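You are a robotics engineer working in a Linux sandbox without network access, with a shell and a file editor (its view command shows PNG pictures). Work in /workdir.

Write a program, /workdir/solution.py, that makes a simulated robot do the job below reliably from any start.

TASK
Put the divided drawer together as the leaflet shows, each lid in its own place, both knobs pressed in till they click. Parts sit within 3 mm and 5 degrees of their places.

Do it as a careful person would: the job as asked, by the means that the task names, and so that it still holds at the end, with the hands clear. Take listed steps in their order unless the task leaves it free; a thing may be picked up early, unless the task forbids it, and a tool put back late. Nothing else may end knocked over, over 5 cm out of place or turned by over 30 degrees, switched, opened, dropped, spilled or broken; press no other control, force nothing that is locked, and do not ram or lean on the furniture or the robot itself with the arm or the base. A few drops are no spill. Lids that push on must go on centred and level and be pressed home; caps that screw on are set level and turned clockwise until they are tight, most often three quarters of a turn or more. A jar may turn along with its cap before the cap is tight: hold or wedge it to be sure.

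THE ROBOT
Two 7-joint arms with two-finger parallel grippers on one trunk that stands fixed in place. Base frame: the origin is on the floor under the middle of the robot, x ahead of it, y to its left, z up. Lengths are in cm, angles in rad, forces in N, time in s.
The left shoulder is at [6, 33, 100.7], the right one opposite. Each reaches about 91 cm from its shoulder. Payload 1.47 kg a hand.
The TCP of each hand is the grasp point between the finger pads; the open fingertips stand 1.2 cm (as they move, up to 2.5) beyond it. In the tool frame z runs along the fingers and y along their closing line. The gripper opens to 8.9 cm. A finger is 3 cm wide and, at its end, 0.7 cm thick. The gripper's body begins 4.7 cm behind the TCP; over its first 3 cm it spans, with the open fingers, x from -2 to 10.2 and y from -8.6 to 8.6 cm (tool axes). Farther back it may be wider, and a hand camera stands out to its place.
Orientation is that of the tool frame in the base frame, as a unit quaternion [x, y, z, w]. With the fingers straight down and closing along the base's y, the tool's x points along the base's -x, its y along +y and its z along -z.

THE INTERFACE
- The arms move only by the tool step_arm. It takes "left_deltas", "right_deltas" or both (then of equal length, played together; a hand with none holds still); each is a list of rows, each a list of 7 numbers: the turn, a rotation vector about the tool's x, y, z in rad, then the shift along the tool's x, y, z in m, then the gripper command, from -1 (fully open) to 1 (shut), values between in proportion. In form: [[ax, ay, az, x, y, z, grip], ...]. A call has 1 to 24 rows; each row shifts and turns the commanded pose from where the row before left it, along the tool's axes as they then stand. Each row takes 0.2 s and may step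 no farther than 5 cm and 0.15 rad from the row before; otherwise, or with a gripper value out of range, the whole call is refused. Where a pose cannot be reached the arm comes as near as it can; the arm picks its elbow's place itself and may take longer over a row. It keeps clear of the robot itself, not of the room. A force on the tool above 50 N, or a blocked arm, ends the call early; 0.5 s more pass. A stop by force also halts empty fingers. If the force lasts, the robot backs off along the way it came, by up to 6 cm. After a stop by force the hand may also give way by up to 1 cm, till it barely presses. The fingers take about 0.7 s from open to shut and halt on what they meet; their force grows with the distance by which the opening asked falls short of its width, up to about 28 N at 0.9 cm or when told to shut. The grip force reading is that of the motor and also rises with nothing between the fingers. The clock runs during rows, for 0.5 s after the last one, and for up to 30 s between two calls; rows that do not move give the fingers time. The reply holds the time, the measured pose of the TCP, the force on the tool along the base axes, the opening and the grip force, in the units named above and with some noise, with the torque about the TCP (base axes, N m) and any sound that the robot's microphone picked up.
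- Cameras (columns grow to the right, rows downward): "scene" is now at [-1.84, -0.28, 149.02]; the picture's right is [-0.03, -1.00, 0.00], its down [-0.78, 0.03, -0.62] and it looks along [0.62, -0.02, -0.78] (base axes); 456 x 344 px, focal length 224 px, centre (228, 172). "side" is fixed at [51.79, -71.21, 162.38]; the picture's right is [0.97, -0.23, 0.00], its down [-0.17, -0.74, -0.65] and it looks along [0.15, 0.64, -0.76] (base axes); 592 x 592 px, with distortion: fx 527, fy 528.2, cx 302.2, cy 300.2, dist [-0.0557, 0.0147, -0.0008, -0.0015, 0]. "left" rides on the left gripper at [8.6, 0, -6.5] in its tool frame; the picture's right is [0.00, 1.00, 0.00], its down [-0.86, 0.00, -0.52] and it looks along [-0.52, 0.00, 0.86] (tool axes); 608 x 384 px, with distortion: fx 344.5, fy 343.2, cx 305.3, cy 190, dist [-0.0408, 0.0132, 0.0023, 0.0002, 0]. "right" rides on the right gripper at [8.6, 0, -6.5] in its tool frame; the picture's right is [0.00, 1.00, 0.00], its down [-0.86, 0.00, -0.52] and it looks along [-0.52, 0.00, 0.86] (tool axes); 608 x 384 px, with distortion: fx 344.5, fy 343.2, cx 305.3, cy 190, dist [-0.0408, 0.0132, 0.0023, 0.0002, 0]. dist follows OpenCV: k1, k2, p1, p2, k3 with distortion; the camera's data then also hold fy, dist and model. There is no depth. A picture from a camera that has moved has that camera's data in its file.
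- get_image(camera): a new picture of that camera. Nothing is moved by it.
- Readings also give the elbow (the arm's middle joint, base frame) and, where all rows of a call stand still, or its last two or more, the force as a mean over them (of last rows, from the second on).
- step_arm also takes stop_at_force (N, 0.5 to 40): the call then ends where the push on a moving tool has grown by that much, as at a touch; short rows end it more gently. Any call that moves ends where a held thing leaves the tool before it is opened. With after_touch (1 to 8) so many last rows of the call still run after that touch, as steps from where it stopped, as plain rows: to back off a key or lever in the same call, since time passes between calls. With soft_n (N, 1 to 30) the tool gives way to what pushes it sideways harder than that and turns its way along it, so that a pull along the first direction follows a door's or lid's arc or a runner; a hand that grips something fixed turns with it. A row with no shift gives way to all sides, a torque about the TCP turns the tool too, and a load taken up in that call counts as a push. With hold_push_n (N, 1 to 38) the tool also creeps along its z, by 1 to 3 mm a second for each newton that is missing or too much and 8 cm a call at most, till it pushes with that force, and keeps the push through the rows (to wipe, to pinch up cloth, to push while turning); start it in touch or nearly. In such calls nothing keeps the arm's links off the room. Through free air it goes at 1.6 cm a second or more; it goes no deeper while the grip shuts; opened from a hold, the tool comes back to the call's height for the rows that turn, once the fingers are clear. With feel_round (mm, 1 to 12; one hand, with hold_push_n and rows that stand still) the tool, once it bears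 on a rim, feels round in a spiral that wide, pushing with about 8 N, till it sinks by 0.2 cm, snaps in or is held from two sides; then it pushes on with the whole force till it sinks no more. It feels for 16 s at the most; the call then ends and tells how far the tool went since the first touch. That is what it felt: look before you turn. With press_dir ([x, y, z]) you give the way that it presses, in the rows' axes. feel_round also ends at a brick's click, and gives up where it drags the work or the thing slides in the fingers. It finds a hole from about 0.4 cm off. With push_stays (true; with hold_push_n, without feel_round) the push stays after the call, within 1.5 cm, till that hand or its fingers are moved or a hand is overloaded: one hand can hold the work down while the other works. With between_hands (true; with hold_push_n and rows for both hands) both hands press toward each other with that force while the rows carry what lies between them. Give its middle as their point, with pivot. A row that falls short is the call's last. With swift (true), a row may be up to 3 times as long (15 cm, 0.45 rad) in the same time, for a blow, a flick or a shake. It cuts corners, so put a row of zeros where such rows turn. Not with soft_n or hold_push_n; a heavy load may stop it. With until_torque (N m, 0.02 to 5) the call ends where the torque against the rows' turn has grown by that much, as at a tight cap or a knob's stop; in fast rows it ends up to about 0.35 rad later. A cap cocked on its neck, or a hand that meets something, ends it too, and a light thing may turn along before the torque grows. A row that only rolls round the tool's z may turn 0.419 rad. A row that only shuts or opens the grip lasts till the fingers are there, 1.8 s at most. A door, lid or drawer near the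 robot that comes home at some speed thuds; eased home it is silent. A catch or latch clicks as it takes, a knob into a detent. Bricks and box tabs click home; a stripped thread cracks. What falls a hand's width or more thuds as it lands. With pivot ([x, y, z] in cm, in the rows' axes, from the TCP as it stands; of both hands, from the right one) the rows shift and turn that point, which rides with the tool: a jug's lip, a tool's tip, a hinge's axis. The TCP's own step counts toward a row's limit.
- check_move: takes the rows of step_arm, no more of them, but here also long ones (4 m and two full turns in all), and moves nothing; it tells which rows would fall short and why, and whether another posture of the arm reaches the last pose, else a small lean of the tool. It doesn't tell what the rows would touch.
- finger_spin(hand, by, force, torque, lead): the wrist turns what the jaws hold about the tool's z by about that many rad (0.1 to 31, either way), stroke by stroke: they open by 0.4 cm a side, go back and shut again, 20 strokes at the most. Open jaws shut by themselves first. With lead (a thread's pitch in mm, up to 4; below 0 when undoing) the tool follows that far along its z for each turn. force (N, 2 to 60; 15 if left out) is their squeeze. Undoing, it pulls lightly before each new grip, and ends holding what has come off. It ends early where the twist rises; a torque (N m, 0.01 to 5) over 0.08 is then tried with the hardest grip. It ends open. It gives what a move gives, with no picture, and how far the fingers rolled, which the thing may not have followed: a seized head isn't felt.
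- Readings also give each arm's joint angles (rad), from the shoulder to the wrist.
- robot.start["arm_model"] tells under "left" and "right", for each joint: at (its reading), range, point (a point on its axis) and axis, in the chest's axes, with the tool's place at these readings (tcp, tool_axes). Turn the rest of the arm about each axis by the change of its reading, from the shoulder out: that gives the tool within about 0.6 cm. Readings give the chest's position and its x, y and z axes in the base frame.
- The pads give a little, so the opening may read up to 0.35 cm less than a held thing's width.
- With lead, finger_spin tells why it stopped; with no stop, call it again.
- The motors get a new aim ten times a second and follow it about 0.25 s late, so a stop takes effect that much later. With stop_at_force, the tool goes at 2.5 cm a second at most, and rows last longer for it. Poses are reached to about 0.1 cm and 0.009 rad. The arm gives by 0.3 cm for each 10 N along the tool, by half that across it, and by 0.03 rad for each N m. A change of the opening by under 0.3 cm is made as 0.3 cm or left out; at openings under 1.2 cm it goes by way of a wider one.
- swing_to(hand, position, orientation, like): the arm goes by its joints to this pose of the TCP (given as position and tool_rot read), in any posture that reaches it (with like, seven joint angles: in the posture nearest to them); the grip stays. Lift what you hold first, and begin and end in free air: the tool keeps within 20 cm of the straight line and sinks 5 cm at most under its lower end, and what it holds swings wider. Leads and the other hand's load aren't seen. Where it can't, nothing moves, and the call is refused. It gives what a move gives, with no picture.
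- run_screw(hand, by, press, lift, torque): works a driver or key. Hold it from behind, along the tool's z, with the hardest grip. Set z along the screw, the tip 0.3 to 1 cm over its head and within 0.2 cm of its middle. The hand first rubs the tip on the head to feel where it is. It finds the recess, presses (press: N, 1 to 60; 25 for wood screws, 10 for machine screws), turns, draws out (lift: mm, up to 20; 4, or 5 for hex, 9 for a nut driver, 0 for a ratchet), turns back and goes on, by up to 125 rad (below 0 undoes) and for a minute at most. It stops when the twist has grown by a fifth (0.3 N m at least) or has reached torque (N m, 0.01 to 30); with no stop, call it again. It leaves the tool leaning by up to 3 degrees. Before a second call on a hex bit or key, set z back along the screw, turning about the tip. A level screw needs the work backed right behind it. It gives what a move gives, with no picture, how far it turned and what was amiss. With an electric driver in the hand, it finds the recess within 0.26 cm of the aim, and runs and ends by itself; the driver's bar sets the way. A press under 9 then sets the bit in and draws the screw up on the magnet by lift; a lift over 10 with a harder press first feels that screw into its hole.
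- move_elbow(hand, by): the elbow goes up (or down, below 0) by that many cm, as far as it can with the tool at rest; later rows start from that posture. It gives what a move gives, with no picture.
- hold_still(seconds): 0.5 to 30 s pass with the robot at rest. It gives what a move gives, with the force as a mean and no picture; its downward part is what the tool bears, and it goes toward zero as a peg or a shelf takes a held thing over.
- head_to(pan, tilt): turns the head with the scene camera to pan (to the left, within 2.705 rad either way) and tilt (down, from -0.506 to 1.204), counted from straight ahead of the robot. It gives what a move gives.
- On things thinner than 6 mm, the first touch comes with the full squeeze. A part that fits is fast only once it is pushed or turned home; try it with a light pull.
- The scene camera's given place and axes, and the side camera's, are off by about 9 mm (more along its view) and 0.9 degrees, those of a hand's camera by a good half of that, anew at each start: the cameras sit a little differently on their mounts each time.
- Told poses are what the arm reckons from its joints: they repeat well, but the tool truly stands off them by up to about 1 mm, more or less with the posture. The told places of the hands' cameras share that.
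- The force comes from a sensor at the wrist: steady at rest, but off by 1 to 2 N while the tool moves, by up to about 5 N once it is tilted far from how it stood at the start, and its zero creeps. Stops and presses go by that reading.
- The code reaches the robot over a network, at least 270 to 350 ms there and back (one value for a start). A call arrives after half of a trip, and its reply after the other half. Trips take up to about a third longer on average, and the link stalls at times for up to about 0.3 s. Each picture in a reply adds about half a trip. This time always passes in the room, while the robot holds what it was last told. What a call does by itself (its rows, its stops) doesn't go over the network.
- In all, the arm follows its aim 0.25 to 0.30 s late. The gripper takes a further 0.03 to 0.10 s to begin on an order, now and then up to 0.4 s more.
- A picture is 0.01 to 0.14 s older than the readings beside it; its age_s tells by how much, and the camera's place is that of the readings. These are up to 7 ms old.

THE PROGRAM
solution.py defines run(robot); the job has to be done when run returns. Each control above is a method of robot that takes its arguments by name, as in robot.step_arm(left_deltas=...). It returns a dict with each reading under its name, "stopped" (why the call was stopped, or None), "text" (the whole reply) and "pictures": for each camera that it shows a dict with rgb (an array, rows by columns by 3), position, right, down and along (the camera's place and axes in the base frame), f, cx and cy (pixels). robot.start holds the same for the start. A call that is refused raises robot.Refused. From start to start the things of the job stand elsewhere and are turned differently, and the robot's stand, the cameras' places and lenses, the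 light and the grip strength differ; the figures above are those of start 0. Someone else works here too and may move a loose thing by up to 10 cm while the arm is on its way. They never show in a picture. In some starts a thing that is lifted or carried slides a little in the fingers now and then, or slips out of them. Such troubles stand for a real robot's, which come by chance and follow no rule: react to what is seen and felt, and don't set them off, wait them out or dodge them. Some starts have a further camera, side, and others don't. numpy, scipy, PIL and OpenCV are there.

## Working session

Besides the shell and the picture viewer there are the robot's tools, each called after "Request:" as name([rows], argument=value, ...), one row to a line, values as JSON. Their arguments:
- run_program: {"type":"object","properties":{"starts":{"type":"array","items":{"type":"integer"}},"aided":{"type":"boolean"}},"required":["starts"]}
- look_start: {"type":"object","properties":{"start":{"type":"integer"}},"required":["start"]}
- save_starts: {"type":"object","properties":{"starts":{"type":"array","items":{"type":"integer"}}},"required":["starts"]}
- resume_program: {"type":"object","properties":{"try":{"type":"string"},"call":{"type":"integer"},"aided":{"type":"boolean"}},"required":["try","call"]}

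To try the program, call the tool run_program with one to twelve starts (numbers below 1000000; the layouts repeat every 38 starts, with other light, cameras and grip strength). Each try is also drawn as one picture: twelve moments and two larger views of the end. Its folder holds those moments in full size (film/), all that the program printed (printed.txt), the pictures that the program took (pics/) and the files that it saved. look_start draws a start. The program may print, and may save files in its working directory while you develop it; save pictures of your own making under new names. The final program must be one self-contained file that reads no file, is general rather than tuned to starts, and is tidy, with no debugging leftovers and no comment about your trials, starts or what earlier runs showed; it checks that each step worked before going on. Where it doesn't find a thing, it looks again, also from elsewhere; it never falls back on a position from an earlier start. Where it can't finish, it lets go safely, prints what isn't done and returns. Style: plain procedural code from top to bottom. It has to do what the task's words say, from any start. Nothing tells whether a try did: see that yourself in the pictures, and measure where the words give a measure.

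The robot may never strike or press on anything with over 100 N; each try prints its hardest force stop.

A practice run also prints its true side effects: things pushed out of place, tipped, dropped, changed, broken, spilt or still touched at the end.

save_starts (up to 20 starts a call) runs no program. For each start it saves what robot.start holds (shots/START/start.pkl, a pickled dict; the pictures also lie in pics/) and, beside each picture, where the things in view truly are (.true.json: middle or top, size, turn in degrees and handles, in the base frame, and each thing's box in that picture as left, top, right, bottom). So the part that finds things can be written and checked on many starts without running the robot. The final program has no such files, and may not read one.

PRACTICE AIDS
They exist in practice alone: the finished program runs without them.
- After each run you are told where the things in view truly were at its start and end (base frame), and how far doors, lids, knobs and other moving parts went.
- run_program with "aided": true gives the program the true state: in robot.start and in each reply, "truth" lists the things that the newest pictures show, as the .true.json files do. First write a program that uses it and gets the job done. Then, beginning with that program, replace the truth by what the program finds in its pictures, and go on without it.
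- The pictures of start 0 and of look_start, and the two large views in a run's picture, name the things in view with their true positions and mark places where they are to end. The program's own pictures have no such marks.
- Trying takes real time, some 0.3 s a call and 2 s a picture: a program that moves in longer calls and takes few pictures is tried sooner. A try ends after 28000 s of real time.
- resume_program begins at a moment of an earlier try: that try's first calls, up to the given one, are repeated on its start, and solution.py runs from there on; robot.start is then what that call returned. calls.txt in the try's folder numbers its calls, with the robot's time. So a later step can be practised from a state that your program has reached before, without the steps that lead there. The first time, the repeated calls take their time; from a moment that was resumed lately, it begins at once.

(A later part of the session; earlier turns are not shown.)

```bash
cd /workdir && cat src/10_geometry.py src/20_models.py src/30_vision.py
```

```text
"""Puts the divided drawer together as its leaflet shows.

Every part is known by a solid model. The hand cameras are calibrated on the racks, and the
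models' edges are fitted to their pictures to find the parts on the table, in the fingers and in
the drawer. The joints are then closed by touch, and each is checked before the next step.
Lengths are in cm; poses are 4 x 4 matrices in the base frame unless said otherwise.
"""
import itertools
import types

import cv2
import numpy as np
from scipy.spatial import ConvexHull
from scipy.spatial.transform import Rotation


# ---------------------------------------------------------------- poses

def rotation(vector):
    angle = np.linalg.norm(vector)
    if angle < 1e-12:
        return np.eye(3)
    x, y, z = np.asarray(vector) / angle
    k = np.array([[0, -z, y], [z, 0, -x], [-y, x, 0]])
    return np.eye(3) + np.sin(angle) * k + (1 - np.cos(angle)) * k @ k


def rotation_vector(matrix):
    return Rotation.from_matrix(matrix[:3, :3]).as_rotvec()


def pose(matrix, position):
    result = np.eye(4)
    result[:3, :3] = matrix
    result[:3, 3] = position
    return result


def shift(x=0.0, y=0.0, z=0.0):
    return pose(np.eye(3), [x, y, z])


def turn(x=0.0, y=0.0, z=0.0):
    """The turn by a rotation vector given in degrees."""
    return pose(rotation(np.radians([x, y, z])), 0)


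def inverse(T):
    return pose(T[:3, :3].T, -T[:3, :3].T @ T[:3, 3])


def apply(T, points):
    return np.asarray(points, float) @ T[:3, :3].T + T[:3, 3]


def from_twist(twist):
    return pose(rotation(twist[3:]), twist[:3])


def to_twist(T):
    return np.r_[T[:3, 3], rotation_vector(T)]


def heading(T):
    return np.degrees(np.arctan2(T[1, 0], T[0, 0]))


def wrap(angle, period=360.0):
    return (angle + period / 2) % period - period / 2


def distance(A, B):
    return np.linalg.norm(A[:3, 3] - B[:3, 3])


def angle_between(A, B):
    return np.degrees(np.linalg.norm(rotation_vector(inverse(A) @ B)))


def between(A, B, share):
    return pose(A[:3, :3] @ rotation(share * rotation_vector(inverse(A) @ B)),
                A[:3, 3] + share * (B[:3, 3] - A[:3, 3]))


# ---------------------------------------------------------------- solids made of convex pieces

MOST_FACES = 14


def box(xs, ys, zs):
    return np.array(list(itertools.product(xs, ys, zs)), float)


def faces_of(corners):
    """Rows (normal, offset) that are negative inside the piece, padded to one length."""
    faces = []
    for face in ConvexHull(corners).equations:
        if not any(np.abs(face - other).max() < 1e-5 for other in faces):
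            faces.append(face)
    return np.array(faces + [[0, 0, 0, -1e3]] * (MOST_FACES - len(faces)))


def depth_inside(faces, points):
    """How far each point lies inside the union of the pieces; below zero, about how far outside."""
    return -(faces[..., :3] @ points.T + faces[..., 3:]).max(1).min(0)


def solid(pieces, spacing=0.22, plain=()):
    """The pieces' faces, and points with tangents along the true edges of their union.

    Pieces in `plain` hide things and stand in the way, but give no edges.
    """
    faces = np.array([faces_of(piece) for piece in list(pieces) + list(plain)])
    points, tangents, edges = [np.zeros((0, 3))], [np.zeros((0, 3))], [np.zeros(0, int)]
    ring = np.radians(np.arange(3, 360, 10))
    for corners, own in zip(pieces, faces):
        touching = np.abs(corners @ own[:, :3].T + own[:, 3]) < 1e-5
        for i, j in itertools.combinations(range(len(corners)), 2):
            length = np.linalg.norm(corners[j] - corners[i])
            if (touching[i] & touching[j]).sum() < 2 or length < 0.29:
                continue
            tangent = (corners[j] - corners[i]) / length
            count = max(2, int(round(length / spacing)))
            along = corners[i] + np.outer(np.linspace(0.13, length - 0.13, count), tangent)
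            normal = own[touching[i] & touching[j]][0, :3]
            around = 0.02 * (np.outer(np.cos(ring), normal) + np.outer(np.sin(ring), np.cross(tangent, normal)))
            filled = (depth_inside(faces, (along[:, None] + around).reshape(-1, 3)) > 0).reshape(count, -1).sum(1)
            along = along[(np.abs(filled - 18) > 2) & (filled < 34)]
            points.append(along)
            tangents.append(np.tile(tangent, (len(along), 1)))
            edges.append(np.full(len(along), len(edges)))
    points, tangents, edges = np.vstack(points), np.vstack(tangents), np.concatenate(edges)
    _, first = np.unique(np.round(points, 2) + 0.0, axis=0, return_index=True)
    first.sort()
    corners = np.vstack(list(pieces) + list(plain))
    return dict(pieces=list(pieces) + list(plain), faces=faces, points=points[first], tangents=tangents[first],
                edges=edges[first], corners=corners, low=corners.min(0), high=corners.max(0))


# ---------------------------------------------------------------- the parts
# A board's frame has x along it, y across it and z up from the middle of its foot. The drawer's
# frame is the bottom's: x from the front to the back, y to the left, z up from the table.

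PITCH = 5.2
INNER_WIDTH, INNER_DEPTH = 25.4, 15.0
FLOOR, WALL_TOP, DIVIDER_HEIGHT = 1.0, 7.0, 4.0
WALL, FRONT_WALL, DIVIDER = 1.1, 1.8, 0.6
GROOVE, GROOVE_DEPTH = 0.7, 0.4
BOTTOM_HALF = (8.05, 13.15)
MIDDLE = -0.55
COLUMNS = PITCH * np.array([-1.5, -0.5, 0.5, 1.5])
ROWS = PITCH * np.array([-0.5, 0.5])
TAIL_TOP = 6.1
HOLE_HEIGHT = 3.85
LID_HALF, LID_PLUG, LID_TOP, PEG_TOP, PEG = 2.55, 0.7, 1.1, 2.6, 1.3
KNOB, KNOB_END, KNOB_COLLAR, KNOB_TIP = 2.6, -0.7, 1.8, 3.0


def lands(start, end, cuts, width):
    """The stretches between cuts of the given width."""
    marks = [start] + [c + s * width / 2 for c in cuts for s in (-1, 1)] + [end]
    return list(zip(marks[::2], marks[1::2]))


def prism(outline, zs):
    return np.array([(x, y, z) for x, y in outline for z in zs], float)


def upright(outline, ys):
    return np.array([(x, y, z) for x, z in outline for y in ys], float)


def dovetail(root, length, neck, tip, z_full, z_end, chamfer=0.12):
    """A sliding tail whose end at z_end is chamfered; length is signed along x."""
    sign, up = np.sign(length), np.sign(z_end - z_full)
    full = [(root, -neck / 2), (root, neck / 2), (root + length, -tip / 2), (root + length, tip / 2)]
    small = [(x - sign * chamfer * (x != root), y - np.sign(y) * chamfer) for x, y in full]
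    return [prism(full, (z_full, z_end - 0.3 * up)), np.r_[prism(full, [z_end - 0.3 * up]), prism(small, [z_end])]]


def bottom_model():
    x, y = BOTTOM_HALF
    tongue = np.r_[box((-x, x), (-y + 0.15, y - 0.15), (0.5, FLOOR)), box((-x, x), (-y, y), (0.6, FLOOR - 0.1))]
    return solid([box((-x, x), (-y + 0.5, y - 0.5), (0, 0.5)), tongue])


def side_model(inward):
    """x counts from the middle of the drawer's inside; the grooves open toward y = inward."""
    front, rear, slot = -INNER_DEPTH / 2, 9.8, INNER_DEPTH / 2 + WALL / 2
    outer, face = -WALL / 2, WALL / 2
    deep, shallow, zs = face - 0.53, face - GROOVE_DEPTH, (FLOOR + 0.04, WALL_TOP)
    pieces = [box((front, rear), (outer, deep), (0, WALL_TOP)), box((front, rear), (deep, face), (0, 0.46)),
              prism([(slot + 0.5, deep), (slot + 0.34, face), (rear, face), (rear, deep)], zs),
              prism([(slot - 0.5, deep), (slot - 0.34, face), (ROWS[1] + GROOVE / 2, face),
                     (ROWS[1] + GROOVE / 2, deep)], zs)]
    pieces += [box(xs, (deep, face), zs) for xs in lands(front, rear, ROWS, GROOVE)[:2]]
    pieces += [box((x - GROOVE / 2, x + GROOVE / 2), (deep, shallow), zs) for x in ROWS]
    pieces += dovetail(front, -0.9, 0.6, 1.0, FLOOR, TAIL_TOP)
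    return solid([piece * [1, inward, 1] for piece in pieces])


def back_model():
    half, zs, floor = INNER_WIDTH / 2 - 0.03, (0, WALL_TOP - FLOOR), WALL / 2 - GROOVE_DEPTH
    pieces = [box((-half, half), (-WALL / 2, floor), zs)]
    pieces += [box(xs, (floor, WALL / 2), zs) for xs in lands(-half, half, COLUMNS, GROOVE)]
    for sign in (-1, 1):
        pieces += dovetail(sign * half, sign * 0.53, 0.6, 0.88, zs[1], 0)
    return solid(pieces)


def front_model():
    half, slot, face = 14.88, (INNER_WIDTH + WALL) / 2, FRONT_WALL / 2
    deep, floor, stop = face - 0.93, face - GROOVE_DEPTH, TAIL_TOP + 0.05
    inner = COLUMNS[-1] + GROOVE / 2
    pieces = [box((-half, half), (-face, deep), (0, WALL_TOP)), box((-inner, inner), (deep, floor), (0, WALL_TOP)),
              box((-inner, inner), (floor, face), (0, FLOOR))]
    pieces += [box(xs, (floor, face), (FLOOR, WALL_TOP)) for xs in lands(-half, half, COLUMNS, GROOVE)[1:-1]]
    for sign in (-1, 1):
        ends = [prism([(inner, deep), (inner, face), (slot - 0.35, face), (slot - 0.56, deep)], (0, stop)),
                prism([(half, deep), (half, face), (slot + 0.35, face), (slot + 0.56, deep)], (0, stop)),
                box((inner, half), (deep, face), (stop, WALL_TOP))]
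        pieces += [piece * [sign, 1, 1] for piece in ends]
    return solid(pieces)


def divider_model(length, cuts, slots_up):
    c, top, middle, half = 0.15, DIVIDER_HEIGHT, DIVIDER_HEIGHT / 2 - 0.05, length / 2
    outlines = [[(-half + c, 0), (half - c, 0), (half, c), (half, middle), (-half, middle), (-half, c)]]
    outlines += [[(a, middle), (b, middle), (b, top - c), (b - c, top), (a + c, top), (a, top - c)]
                 for a, b in lands(-half, half, cuts, GROOVE)]
    if not slots_up:
        outlines = [[(x, top - z) for x, z in outline] for outline in outlines]
    return solid([upright(outline, (-DIVIDER / 2, DIVIDER / 2)) for outline in outlines])


def round_piece(radii, zs):
    around = np.radians(np.arange(0, 360, 30))
    return np.array([(r * np.cos(a), r * np.sin(a), z) for r, z in zip(radii, zs) for a in around])


def lid_model():
    square = (-LID_HALF, LID_HALF)
    plug = np.r_[box((-2.0, 2.0), (-2.0, 2.0), [0]), box((-2.2, 2.2), (-2.2, 2.2), (0.25, LID_PLUG))]
    return solid([box(square, square, (LID_PLUG, LID_TOP))],
                 plain=[plug, round_piece((PEG / 2, PEG / 2), (LID_TOP, PEG_TOP))])


def rack_model(slots, half):
    """slots: (y, thickness) of the boards, which stand on the plate between blocks."""
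    low, high = min(slots)[0] - 2.15, max(slots)[0] + 2.15
    marks = [low] + sorted(y + s * (t / 2 + 0.05) for y, t in slots for s in (-1, 1)) + [high]
    blocks = [box((s * (half - 1.8), s * half), ys, (0.4, 2.0)) for s in (-1, 1) for ys in zip(marks[::2], marks[1::2])]
    return solid([box((-half, half), (low, high), (0, 0.4))] + blocks)


def knob_model():
    """Turned about x, which points along the peg from the middle of the head. It is seen by its silhouette."""
    profile = np.array([(KNOB_END, 0.9), (-0.58, 1.15), (-0.35, KNOB / 2), (0.37, KNOB / 2), (0.93, 0.72), (1.15, 0.68),
                        (KNOB_COLLAR, 0.88), (KNOB_COLLAR + 0.01, 0.39), (KNOB_TIP - 0.2, 0.39), (KNOB_TIP, 0.27)])
    pairs = list(zip(profile, profile[1:]))
    model = solid([], plain=[apply(turn(y=90), round_piece((a[1], b[1]), (a[0], b[0]))) for a, b in pairs])
    ring = np.radians(np.arange(0, 360, 5))
    ring = np.c_[np.ones(len(ring)), np.cos(ring), np.sin(ring)]
    rings = [(a + share * (b - a), (b - a) / np.linalg.norm(b - a)) for a, b in pairs for share in (0.15, 0.5, 0.85)]
    model["points"] = np.vstack([ring * [x, r, r] for (x, r), _ in rings])
    model["normals"] = np.vstack([ring * [-dr, dx, dx] for _, (dx, dr) in rings])
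    model["edges"] = np.arange(len(model["points"])) // (3 * len(ring))
    return model


def holder_model():
    return solid([box((0, 1.85), (-4.52, 4.52), (0, 4.65)), box((1.85, 3.52), (-4.52, 4.52), (0, 0.9))])


def leaflet_model():
    return solid([apply(turn(y=30), box((0, 0.05), (-21, 21), (0, 29.7)))], plain=[box((0.3, 17), (-21, 21), (-3, 0))])


def fingertip(opening):
    """How far the fingertips stand beyond the TCP."""
    return np.sqrt(5.5 ** 2 - (opening / 2 - 0.9) ** 2) - 3.0


def gripper_model(opening):
    """In the tool's frame. Its points cover the surface, to measure the room around it."""
    tip, y = fingertip(opening), opening / 2
    pad = np.r_[box((-1.55, 1.55), (y, y + 0.75), [tip]), box((-1.55, 1.55), (y, y + 1.3), [tip - 3.7])]
    knuckle = np.r_[box((-2, 2), (y + 0.1, y + 1.6), [tip - 3.7]), box((-2, 2), (y + 0.1, y + 3.6), [tip - 6]),
                    box((-2, 2), (0, y + 4.1), [-7.5])]
    trunk = [box((-4, 4), (-6.5, 6.5), (-16, -7.5)), box((4, 10.4), (-4.8, 4.8), (-12, -4.7)),
             box((-5.5, 5.5), (-5.5, 5.5), (-30, -16))]
    fingers = [piece * [1, sign, 1] for piece in (pad, knuckle) for sign in (-1, 1)]
    model = solid([], plain=fingers + trunk)
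    model["fingers"] = solid([], plain=[piece + [0.15, 0, 0.1] for piece in fingers])
    model["points"] = np.unique([a + share * (b - a) for piece in model["pieces"]
                                 for a, b in itertools.combinations(piece, 2) for share in (0, 0.5, 1)], axis=0)
    return model


# ---------------------------------------------------------------- fitting models to pictures
# A body is a dict: its pose T in its parent's frame (a body, a hand's name or None) and a model.

CAMERA_MOUNT = pose(np.array([[0, 1, 0], [-0.8557, 0, -0.5175], [-0.5175, 0, 0.8557]]).T, [8.6, 0, -6.5])


def body(name, model, T, parent=None):
    return dict(name=name, model=model, T=T, parent=parent)


def chain(thing):
    """The thing and the bodies that it rides on, and the hand (or None) that they all hang on."""
    links = []
    while isinstance(thing, dict):
        links.append(thing)
        thing = thing["parent"]
    return links, thing


def place_of(thing, hands=None):
    links, hand = chain(thing)
    T = hands[hand] if hand else np.eye(4)
    for link in reversed(links):
        T = T @ link["T"]
    return T


def make_view(picture, mount, hands, hand=None, hiding=()):
    """A picture made ready for fitting. `mount` is the correction of its camera's told pose."""
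    axes = np.array([picture["right"], picture["down"], picture["along"]], float).T
    told = pose(Rotation.from_matrix(axes).as_matrix(), picture["position"])
    smooth = cv2.GaussianBlur(picture["rgb"].astype(np.float32), (0, 0), 0.8)
    grey = smooth.mean(2, keepdims=True)
    colour = np.concatenate([grey, smooth[..., :1] - smooth[..., 2:], smooth[..., 1:2] - grey], 2)
    colour[..., 1] *= 0.6
    slopes = [cv2.Sobel(colour, cv2.CV_32F, *order, ksize=3, scale=1 / 8) for order in ((1, 0), (0, 1))]
    noise = np.median(np.linalg.norm(slopes[0], axis=2))
    return dict(rgb=picture["rgb"], slopes=slopes, noise=max(noise, 0.5), told=told, hand=hand, hands=hands,
                mount=mount, error=dict(body("error", None, np.eye(4)), rest=np.eye(4)), hiding=list(hiding),
                focal=np.array([picture["f"], picture.get("fy", picture["f"])]),
                centre=np.array([picture["cx"], picture["cy"]]) - 0.5,
                dist=np.array(picture.get("dist", np.zeros(5)), float))


def camera_of(view):
    return view["told"] @ view["error"]["T"] @ view["mount"]["T"]


def seen_place(view, thing):
    """The thing's pose in the camera's frame. What the camera's own hand holds shares its error."""
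    if view["hand"] and chain(thing)[1] == view["hand"]:
        return inverse(view["told"] @ view["mount"]["T"]) @ place_of(thing, view["hands"])
    return inverse(camera_of(view)) @ place_of(thing, view["hands"])


def project(view, points):
    """Pixels of points given in the camera's frame."""
    xy = np.clip(points[..., :2] / np.maximum(points[..., 2:], 0.5), -1.6, 1.6)
    x, y = xy[..., 0], xy[..., 1]
    k1, k2, p1, p2, k3 = view["dist"]
    r2 = x * x + y * y
    gain = 1 + r2 * (k1 + r2 * (k2 + r2 * k3))
    bent = np.stack([x * gain + 2 * p1 * x * y + p2 * (r2 + 2 * x * x),
                     y * gain + p1 * (r2 + 2 * y * y) + 2 * p2 * x * y], -1)
    return bent * view["focal"] + view["centre"]


def in_picture(view, pixels, margin=3):
    height, width = view["rgb"].shape[:2]
    return ((pixels >= margin) & (pixels <= [width - 1 - margin, height - 1 - margin])).all(-1)


def sample(image, pixels):
    flat = pixels.reshape(-1, 2).astype(np.float32)
    flat = np.r_[flat, np.zeros((-len(flat) % 1024, 2), np.float32)].reshape(-1, 1024, 2)
    values = cv2.remap(image, flat, None, cv2.INTER_LINEAR).reshape(-1, *image.shape[2:])
    return values[:pixels.size // 2].reshape(pixels.shape[:-1] + image.shape[2:])


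def crosses(faces, eye, points):
    """Whether the line from each point to the eye runs through one of the convex pieces."""
    near = (faces[..., :3] @ points.T + faces[..., 3:] + 0.004).astype(np.float32)
    far = (faces[..., :3] @ eye + faces[..., 3] + 0.004).astype(np.float32)[..., None]
    share = near / np.where(near == far, 1e-9, near - far)
    enters = np.where(near > 0, np.where(far > 0, 2, share), 0).max(1)
    leaves = np.where((near <= 0) & (far > 0), share, 1).min(1)
    return (enters < leaves).any(0)


def hidden(view, points, things):
    """Which points (camera frame) lie behind any of the things."""
    result = np.zeros(len(points), bool)
    for thing in list(things) + view["hiding"]:
        model, back = thing["model"], inverse(seen_place(view, thing))
        local = apply(back, points)
        bounds = np.c_[np.r_[np.eye(3), -np.eye(3)], np.r_[-model["high"], model["low"]] - 0.01]
        open_ = np.flatnonzero(~result & crosses(bounds[None], back[:3, 3], local))
        if len(open_):
            result[open_] = crosses(model["faces"], back[:3, 3], local[open_])
    return result


def edge_points(view, thing, things, step=4.0):
    """The thing's edge points that the camera sees, about `step` pixels apart: indices, pixels, normals."""
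    model, T = thing["model"], seen_place(view, thing)
    points = apply(T, model["points"])
    pixels = project(view, points)
    rounded = "normals" in model
    if rounded:
        normals, rays = model["normals"] @ T[:3, :3].T, points / np.linalg.norm(points, axis=1, keepdims=True)
    tangents = np.cross(normals, rays) if rounded else model["tangents"] @ T[:3, :3].T
    along = project(view, points + 0.02 * tangents) - pixels
    scale = np.linalg.norm(along, axis=1) / 0.02
    if rounded:
        chosen = np.abs((normals * rays).sum(1)) < 0.07
    else:
        chosen = np.arange(len(points)) % np.clip(np.round(step / (0.22 * scale + 1e-6)), 1, 6) == 0
    index = np.flatnonzero(chosen & (points[:, 2] > 2) & in_picture(view, pixels)
                           & (scale * points[:, 2] > 0.2 * view["focal"][0]))
    index = index[~hidden(view, points[index], things)]
    return index, pixels[index], along[index][:, ::-1] * [1, -1] / (0.02 * scale[index, None])


def edge_strength(view, pixels, normals):
    """The picture's slope across edges with the given normals, less what runs the wrong way."""
    gx, gy = (sample(slope, pixels) for slope in view["slopes"])
    across = np.linalg.norm(gx * normals[..., :1] + gy * normals[..., 1:], axis=-1)
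    lengthwise = np.linalg.norm(gx * normals[..., 1:] - gy * normals[..., :1], axis=-1)
    return across, lengthwise


def find_edges(view, pixels, normals, reach):
    """The three likeliest edges on each normal: offsets in pixels, and weights from 0 to 1."""
    offsets = np.arange(-np.ceil(reach) - 1, np.ceil(reach) + 1.1, 1.0)
    beside = normals[:, None, None, ::-1] * [1, -1] * np.array([-1.0, 0.0, 1.0])[:, None]
    spots = pixels[:, None, None] + normals[:, None, None] * offsets[:, None, None] + beside
    across, lengthwise = (a.mean(2) for a in edge_strength(view, spots, normals[:, None, None]))
    left, middle, right = across[:, :-2], across[:, 1:-1], across[:, 2:]
    peak = (middle > left) & (middle >= right) & (middle > 1.5 * lengthwise[:, 1:-1])
    over = np.maximum(middle / view["noise"] - 2.0, 0)
    weight = peak * over ** 2 / (over ** 2 + 16)
    exact = offsets[1:-1] + 0.5 * (right - left) / np.maximum(2 * middle - left - right, 1e-6) * peak
    best = np.argsort(-weight * np.exp(-0.5 * (exact / reach) ** 2), 1)[:, :3]
    return np.take_along_axis(exact, best, 1), np.take_along_axis(weight, best, 1)


def match(view, targets, things, reach):
    """Candidate picture edges for the seen edge points of each target."""
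    seen = [(thing, *edge_points(view, thing, things)) for thing in targets]
    seen = [entry for entry in seen if len(entry[1])]
    if not seen:
        return []
    all_pixels, all_normals = (np.vstack([entry[k] for entry in seen]) for k in (2, 3))
    matches = []
    for thing, index, pixels, normals in seen:
        gap = all_pixels[None].astype(np.float32) - pixels[:, None].astype(np.float32)
        across = np.abs(gap[..., 0] * normals[:, :1] + gap[..., 1] * normals[:, 1:])
        lengthwise = np.abs(gap[..., 0] * normals[:, 1:] - gap[..., 1] * normals[:, :1])
        crowded = ((across > 0.8) & (across < 3.5) & (lengthwise < 4) & (np.abs(normals @ all_normals.T) > 0.9)).any(1)
        offsets, weights = find_edges(view, pixels, normals, reach)
        edges = thing["model"]["edges"][index]
        trust = np.where(crowded, 0.15, 1.0) / np.sqrt(1 + np.bincount(edges)[edges] / 4)
        matches.append(dict(view=view, thing=thing, index=index, normals=normals, trust=trust, weights=weights,
                            found=(pixels * normals).sum(1)[:, None] + offsets))
    return matches


def match_rows(entry, columns):
    """A match's misses in pixels, and how they change with the twists of the bodies in `columns`."""
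    view, thing, normals = entry["view"], entry["thing"], entry["normals"]
    points = apply(seen_place(view, thing), thing["model"]["points"][entry["index"]])
    misses = entry["found"] - (project(view, points) * normals).sum(1)[:, None]
    pull = np.c_[normals, -(normals * points[:, :2]).sum(1) / points[:, 2]] * view["focal"][0] / points[:, 2:]
    links, hand = chain(thing)
    movers = [(link, seen_place(view, link), 1) for link in links] + [(view["mount"], np.eye(4), -1)]
    if not (hand and hand == view["hand"]):
        movers.append((view["error"], inverse(view["mount"]["T"]), -1))
    rows = np.zeros((len(points), 6 * len(columns)))
    for mover, T, sign in movers:
        if id(mover) in columns:
            local = pull @ T[:3, :3]
            k = 6 * columns[id(mover)]
            rows[:, k:k + 6] = sign * np.c_[local, np.cross(apply(inverse(T), points), local)]
    return misses, rows


def fit(views, targets, things, free, reaches=(6, 3, 2)):
    """Moves the free bodies until the targets' edges lie on the pictures' edges.

    `free` lists (body, spread): how far it may be off along and about its own axes (cm, degrees).
    Each target is left with "seen", the number of its edge points in sight, "support", the share of them
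    that were found, and "detail", that share with short edges counting as much as long ones.
    """
    columns = {id(mover): k for k, (mover, _) in enumerate(free)}
    priors = [mover.get("rest", mover["T"]).copy() for mover, _ in free]
    stiffness = np.concatenate([np.maximum(np.r_[s[:3], np.radians(s[3:])], 1e-5) ** -2.0 for _, s in free])
    for reach in reaches:
        matches = [entry for view in views for entry in match(view, targets, things, reach + 1)]
        for width in np.geomspace(0.6 * reach, max(0.25 * reach, 0.6), 4):
            normal = np.diag(stiffness)
            gradient = -stiffness * np.concatenate([to_twist(inverse(prior) @ mover["T"])
                                                    for prior, (mover, _) in zip(priors, free)])
            for entry in matches:
                misses, rows = match_rows(entry, columns)
                likely = entry["weights"] * np.exp(-0.5 * (misses / width) ** 2)
                weights = likely / (likely.sum(1, keepdims=True) + 0.15) * entry["trust"][:, None] / 0.5 ** 2
                normal += rows.T @ (rows * weights.sum(1)[:, None])
                gradient += rows.T @ (weights * misses).sum(1)
            for (mover, _), twist in zip(free, np.linalg.solve(normal, gradient).reshape(-1, 6)):
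                mover["T"] = mover["T"] @ from_twist(twist)
    for thing in targets:
        own = [entry for entry in matches if entry["thing"] is thing]
        thing["seen"], thing["support"], thing["detail"] = 0, 0.0, 0.0
        if own:
            hits = np.concatenate([((np.abs(match_rows(entry, {})[0]) < 1.2) & (entry["weights"] > 0.1)).any(1) for entry in own])
            edges = np.concatenate([thing["model"]["edges"][entry["index"]] for entry in own])
            thing["seen"], thing["support"] = len(hits), hits.mean()
            thing["detail"] = np.average(hits, weights=1 / np.bincount(edges)[edges])
    spreads = np.sqrt(np.diag(np.linalg.inv(normal))).reshape(-1, 6)
    for (mover, _), spread in zip(free, spreads):
        mover["spread"] = np.r_[spread[:3], np.degrees(spread[3:])]
    return matches


# ---------------------------------------------------------------- searching pictures

def grid(xs, ys, z, step):
    x, y = np.meshgrid(np.arange(xs[0], xs[1] + 0.01, step), np.arange(ys[0], ys[1] + 0.01, step))
    return np.c_[x.ravel(), y.ravel(), np.full(x.size, z)]


def around(point, radius, z, step):
    return grid((point[0] - radius, point[0] + radius), (point[1] - radius, point[1] + radius), z, step)


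def pixels_of(view, points):
    return project(view, apply(inverse(camera_of(view)), points))


def wood_mask(view):
    """What is warmer in colour, or much brighter, than the grey mat."""
    smooth = cv2.GaussianBlur(view["rgb"].astype(np.float32), (0, 0), 1.2) + 8
    warmth = np.log(smooth[..., 0] / smooth[..., 2])
    grey = warmth < np.percentile(warmth[::4, ::4], 30)
    return ((warmth > np.median(warmth[grey]) + 0.15) | (smooth[..., 0] > 235)).astype(np.float32)


def covered_mask(view, things):
    """What the given things, the fingers and the picture's border hide."""
    mask = np.zeros(view["rgb"].shape[:2], np.float32)
    for thing in list(things) + view["hiding"]:
        T = seen_place(view, thing)
        for piece in thing["model"]["pieces"]:
            corners = apply(T, piece)
            if corners[:, 2].min() > 0.5:
                cv2.fillConvexPoly(mask, cv2.convexHull(np.round(project(view, corners)).astype(np.int32)), 1.0)
    return cv2.dilate(mask, np.ones((3, 3), np.uint8))


def face_outline(model, T=np.eye(4), count=12):
    """Points and tangents round the top of the model's bounds, as it stands at T, and points on that face."""
    corners = apply(T, np.vstack(model["pieces"][:model.get("main")]))
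    low, high = corners.min(0), corners.max(0)
    middle, half = np.r_[(low[:2] + high[:2]) / 2, high[2]], (high - low) / 2 * [1, 1, 0]
    points, tangents = [], []
    for along, across in ((0, 1), (1, 0)):
        shares = np.linspace(-0.85, 0.85, int(np.clip(count * half[along] / half.max(), 3, count)))
        for sign in (-1, 1):
            points.append(middle + np.outer(shares, np.eye(3)[along] * half) + sign * np.eye(3)[across] * half)
            tangents.append(np.tile(np.eye(3)[along], (len(shares), 1)))
    inset = np.maximum(half - 0.7, 0)
    return np.vstack(points), np.vstack(tangents), middle + inset * [[0, 0, 0], [1, 1, 0], [-1, -1, 0], [1, -1, 0], [-1, 1, 0]]


def search(view, outlines, spots, yaws, known=(), count=1, apart=3.0):
    """The best poses, as (score from 0 to 1, pose), of wooden faces laid at each spot at each yaw."""
    points, tangents, inside = (np.vstack(part) for part in zip(*outlines))
    seen = 1 - covered_mask(view, known)
    bare = seen * (1 - wood_mask(view))
    found = []
    spots = spots[in_picture(view, pixels_of(view, spots), -20)]
    for yaw in yaws:
        T, left = turn(z=yaw), spots
        for point in apply(T, inside):
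            left = left[sample(bare, pixels_of(view, left + point)) < 0.9] if len(left) else left
        left = left[sample(seen, pixels_of(view, left[:, None] + apply(T, points))).mean(1) > 0.55] if len(left) else left
        if not len(left):
            continue
        pixels = pixels_of(view, left[:, None] + apply(T, points))
        along = pixels_of(view, left[:, None] + apply(T, points + 0.1 * tangents)) - pixels
        along /= np.linalg.norm(along, axis=2, keepdims=True) + 1e-9
        across, lengthwise = edge_strength(view, pixels, along[..., ::-1] * [1, -1])
        weights = sample(seen, pixels)
        scores = (np.clip((across - lengthwise) / (5 * view["noise"]), 0, 1) * weights).sum(1) / (
            0.8 * weights.sum(1) + 0.2 * len(points))
        found += [(scores[k], shift(*left[k]) @ T) for k in np.argsort(-scores)[:60 * count]]
    best = []
    for score, T in sorted(found, key=lambda entry: -entry[0]):
        if len(best) < count and all(distance(T, other) > apart for _, other in best):
            best.append((score, T))
    return best
```

```bash
cd /workdir && cat src/40_arms.py src/50_survey.py
```

```text
# ---------------------------------------------------------------- the arms

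HANDS = ("left", "right")
SHOULDERS = dict(left=np.array([6, 33, 100.7]), right=np.array([6, -33, 100.7]))
POSTURE = [0.5, 0.1, -0.3, 1.7, 0, 1, 0]
STRAIGHT_ELBOW = 0.4
DOWN = turn(x=180)
OPEN = 8.86
CAMERA_LEAN = 31.15
TABLE = 74.0

job = types.SimpleNamespace()


class Setback(Exception):
    """A step went wrong; it may be tried again after a new look."""


def tool(hand):
    return pose(Rotation.from_quat(job.reading[hand + "_tool_rot"]).as_matrix(), job.reading[hand + "_position"])


def tools():
    return {hand: tool(hand) for hand in HANDS}


def opening(hand):
    return job.reading[hand + "_gripper_width"]


def force(hand):
    return np.array(job.reading.get(hand + "_mean force", job.reading[hand + "_ft_force"]))


def place(thing):
    return place_of(thing, tools())


def pointing(yaw=0.0, tilt=0.0):
    """The fingers point down, the camera stands toward `yaw`, and the tips swing toward it by `tilt`."""
    return turn(z=yaw) @ turn(y=-tilt) @ DOWN


def bearing(hand, point):
    offset = np.asarray(point) - SHOULDERS[hand]
    return np.degrees(np.arctan2(offset[1], offset[0]))


def facing(T):
    """The yaw of a tool pose, as `pointing` counts it."""
    return heading(T @ turn(z=90)) + 90


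def roll(hand, T):
    """About how far the last joint stands from the middle of its range, in degrees."""
    return wrap(facing(T) - bearing(hand, apply(T, [0, 0, -24.7])))


def reach_left(hand, T):
    """How much farther the arm could stretch at this pose of the tool, with its elbow still a little bent."""
    wrist = inverse(T)[:3] @ np.r_[SHOULDERS[hand], 1] - [0, 0, -24.7]
    span = np.hypot(np.hypot(wrist[0], wrist[1]) - 7.6, wrist[2])
    return min(64.3 - span, span - 14, (150 - abs(roll(hand, T))) / 3)


def gripper_at(width):
    key = round(2 * width) / 2
    if key not in job.grippers:
        job.grippers[key] = gripper_model(key)
    return job.grippers[key]


def gap(model, T, things):
    """About the least distance between a model at T and the things; below 0 they overlap."""
    least = 5.0
    for thing in things:
        other, relative = thing["model"], inverse(T) @ place(thing)
        for a, b, M in ((model, other, relative), (other, model, inverse(relative))):
            points = apply(M, np.r_[b["corners"], b["points"][::2]])
            points = points[((points > a["low"] - least) & (points < a["high"] + least)).all(1)]
            if len(points):
                least = min(least, -depth_inside(a["faces"], points).max())
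    return least


def room(T, width, but=()):
    """The gap between the gripper at T and the table or what stands on it."""
    model = gripper_at(width)
    standing = [thing for thing in job.things.values() if not chain(thing)[1] and all(thing is not b for b in but)]
    return min(gap(model, T, standing), apply(T, model["corners"])[:, 2].min() - TABLE)


def line(start, end, pace):
    count = int(np.ceil(max(distance(start, end) / pace, angle_between(start, end) / min(7.0, 6 * pace), 1e-6)))
    return [between(start, end, (k + 1) / count) for k in range(count)]


def play(hand, poses, rest=0, **options):
    """Leads the tool from where it is through the poses. Tells why it was stopped, if it was."""
    poses = [tool(hand)] + list(poses)
    twists = [to_twist(inverse(a) @ b) for a, b in zip(poses, poses[1:])] + [np.zeros(6)] * rest
    rows = [[*map(float, twist[3:]), *map(float, twist[:3] / 100), job.grips[hand]] for twist in twists]
    for first in range(0, len(rows), 24):
        job.reading = job.robot.step_arm(**{hand + "_deltas": rows[first:first + 24]}, **options)
        if job.reading["stopped"]:
            return job.reading["stopped"]
    return None


def move(hand, *targets, pace=3.5, rest=0, **options):
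    """Straight lines through the targets, `pace` cm a row."""
    starts = (tool(hand),) + targets
    return play(hand, [T for a, b in zip(starts, targets) for T in line(a, b, pace)], rest, **options)


def go(hand, *targets, **options):
    """A move through free air, which must arrive."""
    for _ in range(3):
        stopped = move(hand, *targets, **options)
        if stopped and (held_by(hand) or "left the tool" not in stopped):
            raise Setback(f"the {hand} arm was stopped: {stopped}")
        targets = targets if stopped else targets[-1:]
        if distance(tool(hand), targets[-1]) < 0.5 and angle_between(tool(hand), targets[-1]) < 1.5:
            return
    raise Setback(f"the {hand} arm does not get there")


def set_opening(hand, width):
    job.grips[hand] = float(np.clip(1 - 2 * width / OPEN, -1, 1))
    play(hand, [], rest=1)


def held_by(hand):
    return next((thing for thing in job.things.values() if thing["parent"] == hand), None)


def free_hands():
    return [hand for hand in HANDS if not held_by(hand)]


def lowest(hand, T):
    """The height of the lowest point of the gripper and what it holds, with the tool at T."""
    corners, thing = gripper_at(opening(hand))["corners"], held_by(hand)
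    if thing:
        corners = np.r_[corners, apply(thing["T"], thing["model"]["corners"])]
    return apply(T, corners)[:, 2].min()


def lifted(hand, T, height):
    """T raised until all hangs at least `height` over the table, and drawn in if the arm needs that."""
    T = shift(z=max(0, TABLE + height - lowest(hand, T))) @ T
    inward = (SHOULDERS[hand] - T[:3, 3]) * [1, 1, 0]
    for _ in range(12):
        if reach_left(hand, T) > 0.5 or np.linalg.norm(inward) < 45:
            break
        T = shift(*(inward / np.linalg.norm(inward))) @ T
    return T


def clear_of_leaflet(hand, poses):
    if "leaflet" not in job.things:
        return True
    leaflet, thing = [job.things["leaflet"]], held_by(hand)
    return all(gap(gripper_at(opening(hand)), T, leaflet) > 1 and (not thing or gap(thing["model"], T @ thing["T"], leaflet) > 1)
               for a, b in zip(poses, poses[1:]) for T in line(a, b, 3.0))


def travel(hand, target, height=10.0, rest=2):
    """Goes up, over everything on the table, and down to the target; the other arm makes way."""
    other = HANDS[hand == "left"]
    if job.busy == other:
        park(other)
    job.busy = hand
    start, end = lifted(hand, tool(hand), height), lifted(hand, target, height)
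    middle = between(start, end, 0.5)
    halfway = (roll(hand, start) + roll(hand, end)) / 2
    if abs(halfway - roll(hand, middle)) > 60:
        middle = pose(pointing(bearing(hand, middle[:3, 3]) + halfway)[:3, :3], middle[:3, 3])
    middle = lifted(hand, middle, height)
    for back in (0, 6, 12, 20):
        way = [start, shift(x=-back) @ middle, end]
        if clear_of_leaflet(hand, way):
            break
    way = [T for T in way if distance(T, tool(hand)) > 0.3 or angle_between(T, tool(hand)) > 2]
    if distance(end, target) < 1.5:
        return go(hand, *way, target, rest=rest)
    if way:
        go(hand, *way)
    go(hand, target, pace=1.2, rest=rest, stop_at_force=10)


def parking(hand):
    return shift(32, 1.3 * SHOULDERS[hand][1], 106) @ pointing()


def park(hand):
    job.busy = hand
    if job.reading[hand + "_joint angles"][3] > STRAIGHT_ELBOW:
        travel(hand, parking(hand), rest=0)
    unwind(hand)
    job.busy = None


def unwind(hand):
    """From any posture to the parking place, with the elbow up and the last joint in the middle of its range."""
    T = parking(hand)
    if tool(hand)[2, 3] < T[2, 3] - 1:
        move(hand, shift(z=T[2, 3] - tool(hand)[2, 3]) @ tool(hand))
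    for _ in range(2):
        try:
            job.reading = job.robot.swing_to(hand=hand, position=T[:3, 3].tolist(), like=POSTURE,
                                             orientation=Rotation.from_matrix(T[:3, :3]).as_quat().tolist())
            return
        except job.robot.Refused:
            move(hand, pose(tool(hand)[:3, :3], T[:3, 3]))
    side = np.sign(job.reading[hand + "_joint angles"][6] * SHOULDERS[hand][1])
    go(hand, pose(pointing(90 * side)[:3, :3], T[:3, 3]), T)


# ---------------------------------------------------------------- looking

def look(hand):
    """A picture from the hand's camera, made ready for fitting.

    The camera's pose is told more finely than the tool's, so the tool's is worked out from it.
    """
    picture = job.robot.get_image(camera=hand)["pictures"][hand]
    fingers = body("fingers", gripper_at(opening(hand))["fingers"], np.eye(4), hand)
    view = make_view(picture, job.mounts[hand], tools(), hand, [fingers])
    job.offsets[hand].append(to_twist(inverse(tool(hand) @ CAMERA_MOUNT) @ view["told"]))
    view["hands"][hand] = view["told"] @ inverse(CAMERA_MOUNT @ from_twist(np.mean(job.offsets[hand], 0)))
    return view


def viewpoint(hand, target, away, yaw=0.0, lean=0.0):
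    """A tool pose whose camera looks down at the target from `away` cm, leaning toward the arm if need be.

    With `lean` above 0 the camera looks toward its own side, below 0 toward the fingers' side.
    """
    axis = apply(turn(z=bearing(hand, target)), [0, -1, 0])
    for extra in (0, 8, -8, 16, -16, 24, -24, 32, 40, 48):
        T = turn(*(extra * axis)) @ pointing(yaw, CAMERA_LEAN + lean)
        camera = T @ CAMERA_MOUNT
        T = shift(*(np.asarray(target) - away * camera[:3, 2] - camera[:3, 3])) @ T
        if reach_left(hand, T) > 1 and room(T, opening(hand)) > 2:
            return T
    return None


def look_at(hand, target, away, yaw=0.0, lean=0.0):
    """A list of one view, or an empty list if the camera cannot get there."""
    T = viewpoint(hand, target, away, yaw, lean)
    if T is None:
        return []
    travel(hand, T)
    return [look(hand)]


def refine(views, targets, free, reaches=(6, 3, 2)):
    """Fits the free bodies; each view may be off by as much as the arm's readings are."""
    errors = [(view["error"], [0.02] * 3 + [0.04] * 3) for view in views[:-1]]
    return fit(views, targets, list(job.things.values()), list(free) + errors, reaches)


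# ---------------------------------------------------------------- finding things

RACKS = dict(left=(6.9, [("left side", -9.5, 0), ("long divider 1", -5, 0), ("long divider 2", -0.5, 0),
                         ("back", 4, 180), ("front", 9, 0)]),
             right=(6.05, [("right side", 9, 0)] + [(f"short divider {k + 1}", 4.5 - 4.5 * k, 0) for k in range(4)]))
RACK_FLOOR = 0.6
KNOBS = ("left knob", "right knob")
LID_COLOURS = {"walnut lid": (0.45, 0.7), "maple lid": (0.05, 1.7), "cherry lid": (1.4, 1.0)}
ON_TABLE = [1.0, 1.0, 0.03, 0.1, 0.1, 5.0]


def make_models():
    models = {"bottom": bottom_model(), "left side": side_model(-1), "right side": side_model(1),
              "back": back_model(), "front": front_model(), "lid": lid_model(), "knob": knob_model(),
              "long divider": divider_model(26.1, COLUMNS, True), "short divider": divider_model(15.7, ROWS, False),
              "holder": holder_model(), "leaflet": leaflet_model()}
    models["lid"]["main"] = models["holder"]["main"] = 1
    return models


def model_for(name):
    return next(model for kind, model in job.models.items() if kind in name)


def add(name, T, parent=None, model=None):
    job.things[name] = body(name, model or model_for(name), T, parent)
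    return job.things[name]


def riders(thing):
    return [other for other in job.things.values() if other["parent"] is thing]


def others(*things):
    return [other for other in job.things.values() if all(other is not thing for thing in things)]


def thickness(model):
    return model["high"][1] - model["low"][1]


def rack_outlines(boards):
    return [(points, tangents, inside[:1]) for points, tangents, inside in
            (face_outline(board["model"], board["T"], 7) for board in boards)]


def find_rack(hand):
    """Finds the rack on the hand's side by the tops of its boards, in a view that shows them whole."""
    half, slots = RACKS[hand]
    rack = add(hand + " rack", np.eye(4), model=rack_model([(y, thickness(model_for(name))) for name, y, _ in slots], half))
    boards = [add(name, shift(0, y, RACK_FLOOR) @ turn(z=yaw), rack) for name, y, yaw in slots]
    for x, y in ((60, 32), (72, 32), (45, 32), (62, 50), (62, 15)):
        target = np.array([x, np.sign(SHOULDERS[hand][1]) * y, TABLE])
        for _ in range(3):
            rack["T"] = np.eye(4)
            found = [(view, *best) for view in look_at(hand, target, 46, lean=4) for best in
                     search(view, rack_outlines(boards), around(target, 26, TABLE, 0.3), np.arange(-6, 7, 1.5))]
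            note("rack", hand, target, *[(f[1], tw(f[2])) for f in found])
            if not found or found[0][1] < 0.6:
                break
            view, score, rack["T"] = found[0]
            if (np.abs(rack["T"][:3, 3] - target) < [4, 10, 1]).all() and score > 0.7:
                refine([view], boards, [(rack, [1, 1, 1, 0.5, 0.5, 2])], (5, 3))
                note("  fitted", tw(rack["T"]), [board["support"] for board in boards])
                return
            target = rack["T"][:3, 3]
    raise Setback(f"the {hand} rack was not found")


def find_leaflet():
    """The leaflet stands behind the racks, where the arms have to keep clear of it."""
    middle = np.mean([job.things[hand + " rack"]["T"][:3, 3] for hand in HANDS], 0)
    model = job.models["leaflet"]
    if job.busy:
        park(job.busy)
    outline = (model["points"][::12], model["tangents"][::12], np.zeros((0, 3)))
    spots = grid(middle[0] + np.array([6, 32]), middle[1] + np.array([-22, 22]), TABLE, 0.5)
    for pan, tilt in ((0, 0.75), (0.15, 0.6), (-0.15, 0.85)):
        job.reading = job.robot.head_to(pan=pan, tilt=tilt)
        picture = job.robot.get_image(camera="scene")["pictures"]["scene"]
        view = make_view(picture, body("mount", None, np.eye(4)), tools())
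        for _, T in search(view, [outline], spots, np.arange(-24, 25, 3), count=3):
            leaflet = body("leaflet", model, T)
            fit([view], [leaflet], [leaflet], [(leaflet, [1, 1, 1, 0.5, 0.5, 2])], (4, 3))
            note("leaflet", _, tw(leaflet["T"]), leaflet["support"])
            if leaflet["support"] > 0.5:
                add("leaflet", leaflet["T"])
                return
    raise Setback("the leaflet was not found")


def calibrate_with(hand, views, view):
    """Adds a view of the hand's rack to those that its camera's mount is fitted to, if it agrees with them."""
    mount, rack = job.mounts[hand], job.things[hand + " rack"]
    boards, tries = riders(rack), []
    spots, yaws = around(rack["T"][:3, 3], 2.4, rack["T"][2, 3], 0.12), heading(rack["T"]) + np.arange(-1.5, 2, 1)
    for _, T in [(0, rack["T"])] + search(view, rack_outlines(boards), spots, yaws, count=4, apart=0.4):
        view["error"]["T"] = inverse(view["told"]) @ rack["T"] @ inverse(T) @ view["told"]
        fit([view], boards, boards, [(view["error"], [1.0] * 6)], (6, 4, 3))
        tries.append((np.mean([board["support"] for board in boards]), view["error"]["T"]))
    view["support"], view["error"]["T"] = max(tries, key=lambda entry: entry[0])
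    note("cal", hand, [t[0] for t in tries], tw(view["error"]["T"]))
    if view["support"] > max([0.6] + [0.82 * other["support"] for other in views]):
        views.append(view)
        rack["rest"] = shift(*rack["T"][:2, 3], TABLE) @ turn(z=heading(rack["T"]))
        free = [(mount, [0.5] * 6), (rack, [2, 2, 0.05, 0.05, 0.05, 2])]
        fit(views, boards, boards, free + [(view["error"], [0.03] * 6) for view in views], (3, 2))


def calibrate(hand):
    """Finds how the camera truly sits on the hand, from views of its rack from several sides."""
    target, views = apply(job.things[hand + " rack"]["T"], [0, 0, 3]), []
    for away, yaw, lean, aside in ((30, 0, 0, 0), (28, 75, -15, 0), (26, 0, -20, 12), (27, -75, -15, 0), (27, 10, 15, -12),
                                   (28, -10, 5, 12), (26, 45, -5, -4), (32, -20, -10, 0)):
        for view in look_at(hand, target + [0, aside, 0], away, bearing(hand, target) + yaw, lean):
            calibrate_with(hand, views, view)
        if len(views) == 6:
            break
    note("mount", hand, tw(job.mounts[hand]["T"]), job.mounts[hand]["spread"], tw(job.things[hand + " rack"]["T"]))
    note("  errors", np.abs([tw(view["error"]["T"]) for view in views]).max(0))
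    if len(views) < 3:
        raise Setback(f"the {hand} camera could not be calibrated")
    del job.mounts[hand]["rest"]


def surroundings(view, thing):
    """The pixels of a ring on the table round the thing, as far as they are in sight."""
    low, high = thing["model"]["low"] - 1.5, thing["model"]["high"] + 1.5
    ring = grid((low[0], high[0]), (low[1], high[1]), 0, 0.4)
    ring = ring[((ring[:, :2] < low[:2] + 0.7) | (ring[:, :2] > high[:2] - 0.7)).any(1)]
    pixels = pixels_of(view, apply(thing["T"], ring))
    return pixels[sample(1 - covered_mask(view, others(thing)), pixels) > 0.5]


def lid_colour(view, lid, mat):
    """How red and how light the lid is against the mat's pixels."""
    plate = pixels_of(view, apply(lid["T"], box((-1.8, 1.8), (-1.8, 0, 1.8), [LID_TOP])))
    red, green, _ = np.median(sample(view["rgb"], plate), 0) / np.median(sample(view["rgb"], mat), 0)
    return np.array([2.5 * (red - green), green])


def spot_things(view, kind, centre, radius, but=None):
    """Things of a kind that lie on the mat near `centre`, besides those already known; the best first."""
    model, found = model_for(kind), []
    yaws = dict(lid=np.arange(0, 90, 7.5), bottom=np.arange(-90, 90, 2.0), holder=np.arange(-6, 7, 3.0))[kind]
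    spots = around(centre, radius, TABLE, 0.25)
    for score, T in search(view, [face_outline(model)], spots, yaws, others(but), 4 if kind == "lid" else 2):
        thing = body(kind, model, T)
        if score > 0.55:
            fit([view], [thing], [thing] + others(but), [(thing, ON_TABLE)], (5, 3, 2))
            ring = surroundings(view, thing)
            mat = ring[sample(wood_mask(view), ring) < 0.5] if len(ring) else ring
            note("spot", kind, round(score, 2), tw(thing["T"]), round(thing["support"], 2), thing["seen"], len(mat), len(ring))
            if score > 0.7 and thing["support"] > 0.6 and len(mat) > 0.65 * len(ring) + 10:
                thing["colour"] = lid_colour(view, thing, mat)
                found.append(thing)
    return found


def spot_loose(view, centre, radius):
    """Adds the bottom, the knobs' holder and the lids that the view shows and that are not yet known."""
    for kind in ("bottom", "holder"):
        if kind not in job.things:
            job.things.update({kind: thing for thing in spot_things(view, kind, centre, radius)[:1]})
    for lid in spot_things(view, "lid", centre, radius) if len(lids()) < 3 else []:
        job.things[f"lid {len(lids())}"] = lid


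def lids():
    return [thing for name, thing in job.things.items() if "lid" in name]


def name_lids():
    """Gives the three woods to the lids that match them best."""
    found = [job.things.pop(name) for name in list(job.things) if "lid" in name]
    note("colours", *[lid["colour"] for lid in found])
    best = min(itertools.permutations(found, 3), key=lambda order: sum(
        np.sum((lid["colour"] - colour) ** 2) for lid, colour in zip(order, LID_COLOURS.values())))
    for lid, name in zip(best, LID_COLOURS):
        lid["name"], job.things[name] = name, lid


def nearer_hand(point):
    return min(HANDS, key=lambda hand: np.linalg.norm(np.asarray(point) - SHOULDERS[hand]) + 20 * bool(held_by(hand)))


def table_views():
    """Looks over the table, a part at a time: yields each view and the point that it is aimed at."""
    left, right = (job.things[hand + " rack"]["T"][:3, 3] for hand in HANDS)
    middle = (left + right) / 2
    targets = [right + [-10, 0, 0], right + [2, -18, 0], right + [2, 16, 0], middle + [-2, 0, 0], middle + [-12, 8, 0],
               middle + [10, 6, 0], left + [-12, 0, 0], left + [0, 16, 0], right + [14, 0, 0]]
    for away, yaw in ((42, 0), (34, 50)):
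        for target in targets:
            hand = nearer_hand(target)
            for view in look_at(hand, target, away, yaw):
                yield view, target


def find_loose_parts():
    for view, target in table_views():
        spot_loose(view, target, 22)
        if "bottom" in job.things and "holder" in job.things and len(lids()) >= 3:
            for name, y in zip(KNOBS, (2.6, -2.6)):
                add(name, shift(-1.94, y, 2.74) @ turn(y=-6), job.things["holder"])
            return name_lids()
    raise Setback("the bottom, the knobs' holder or a lid was not found")
```

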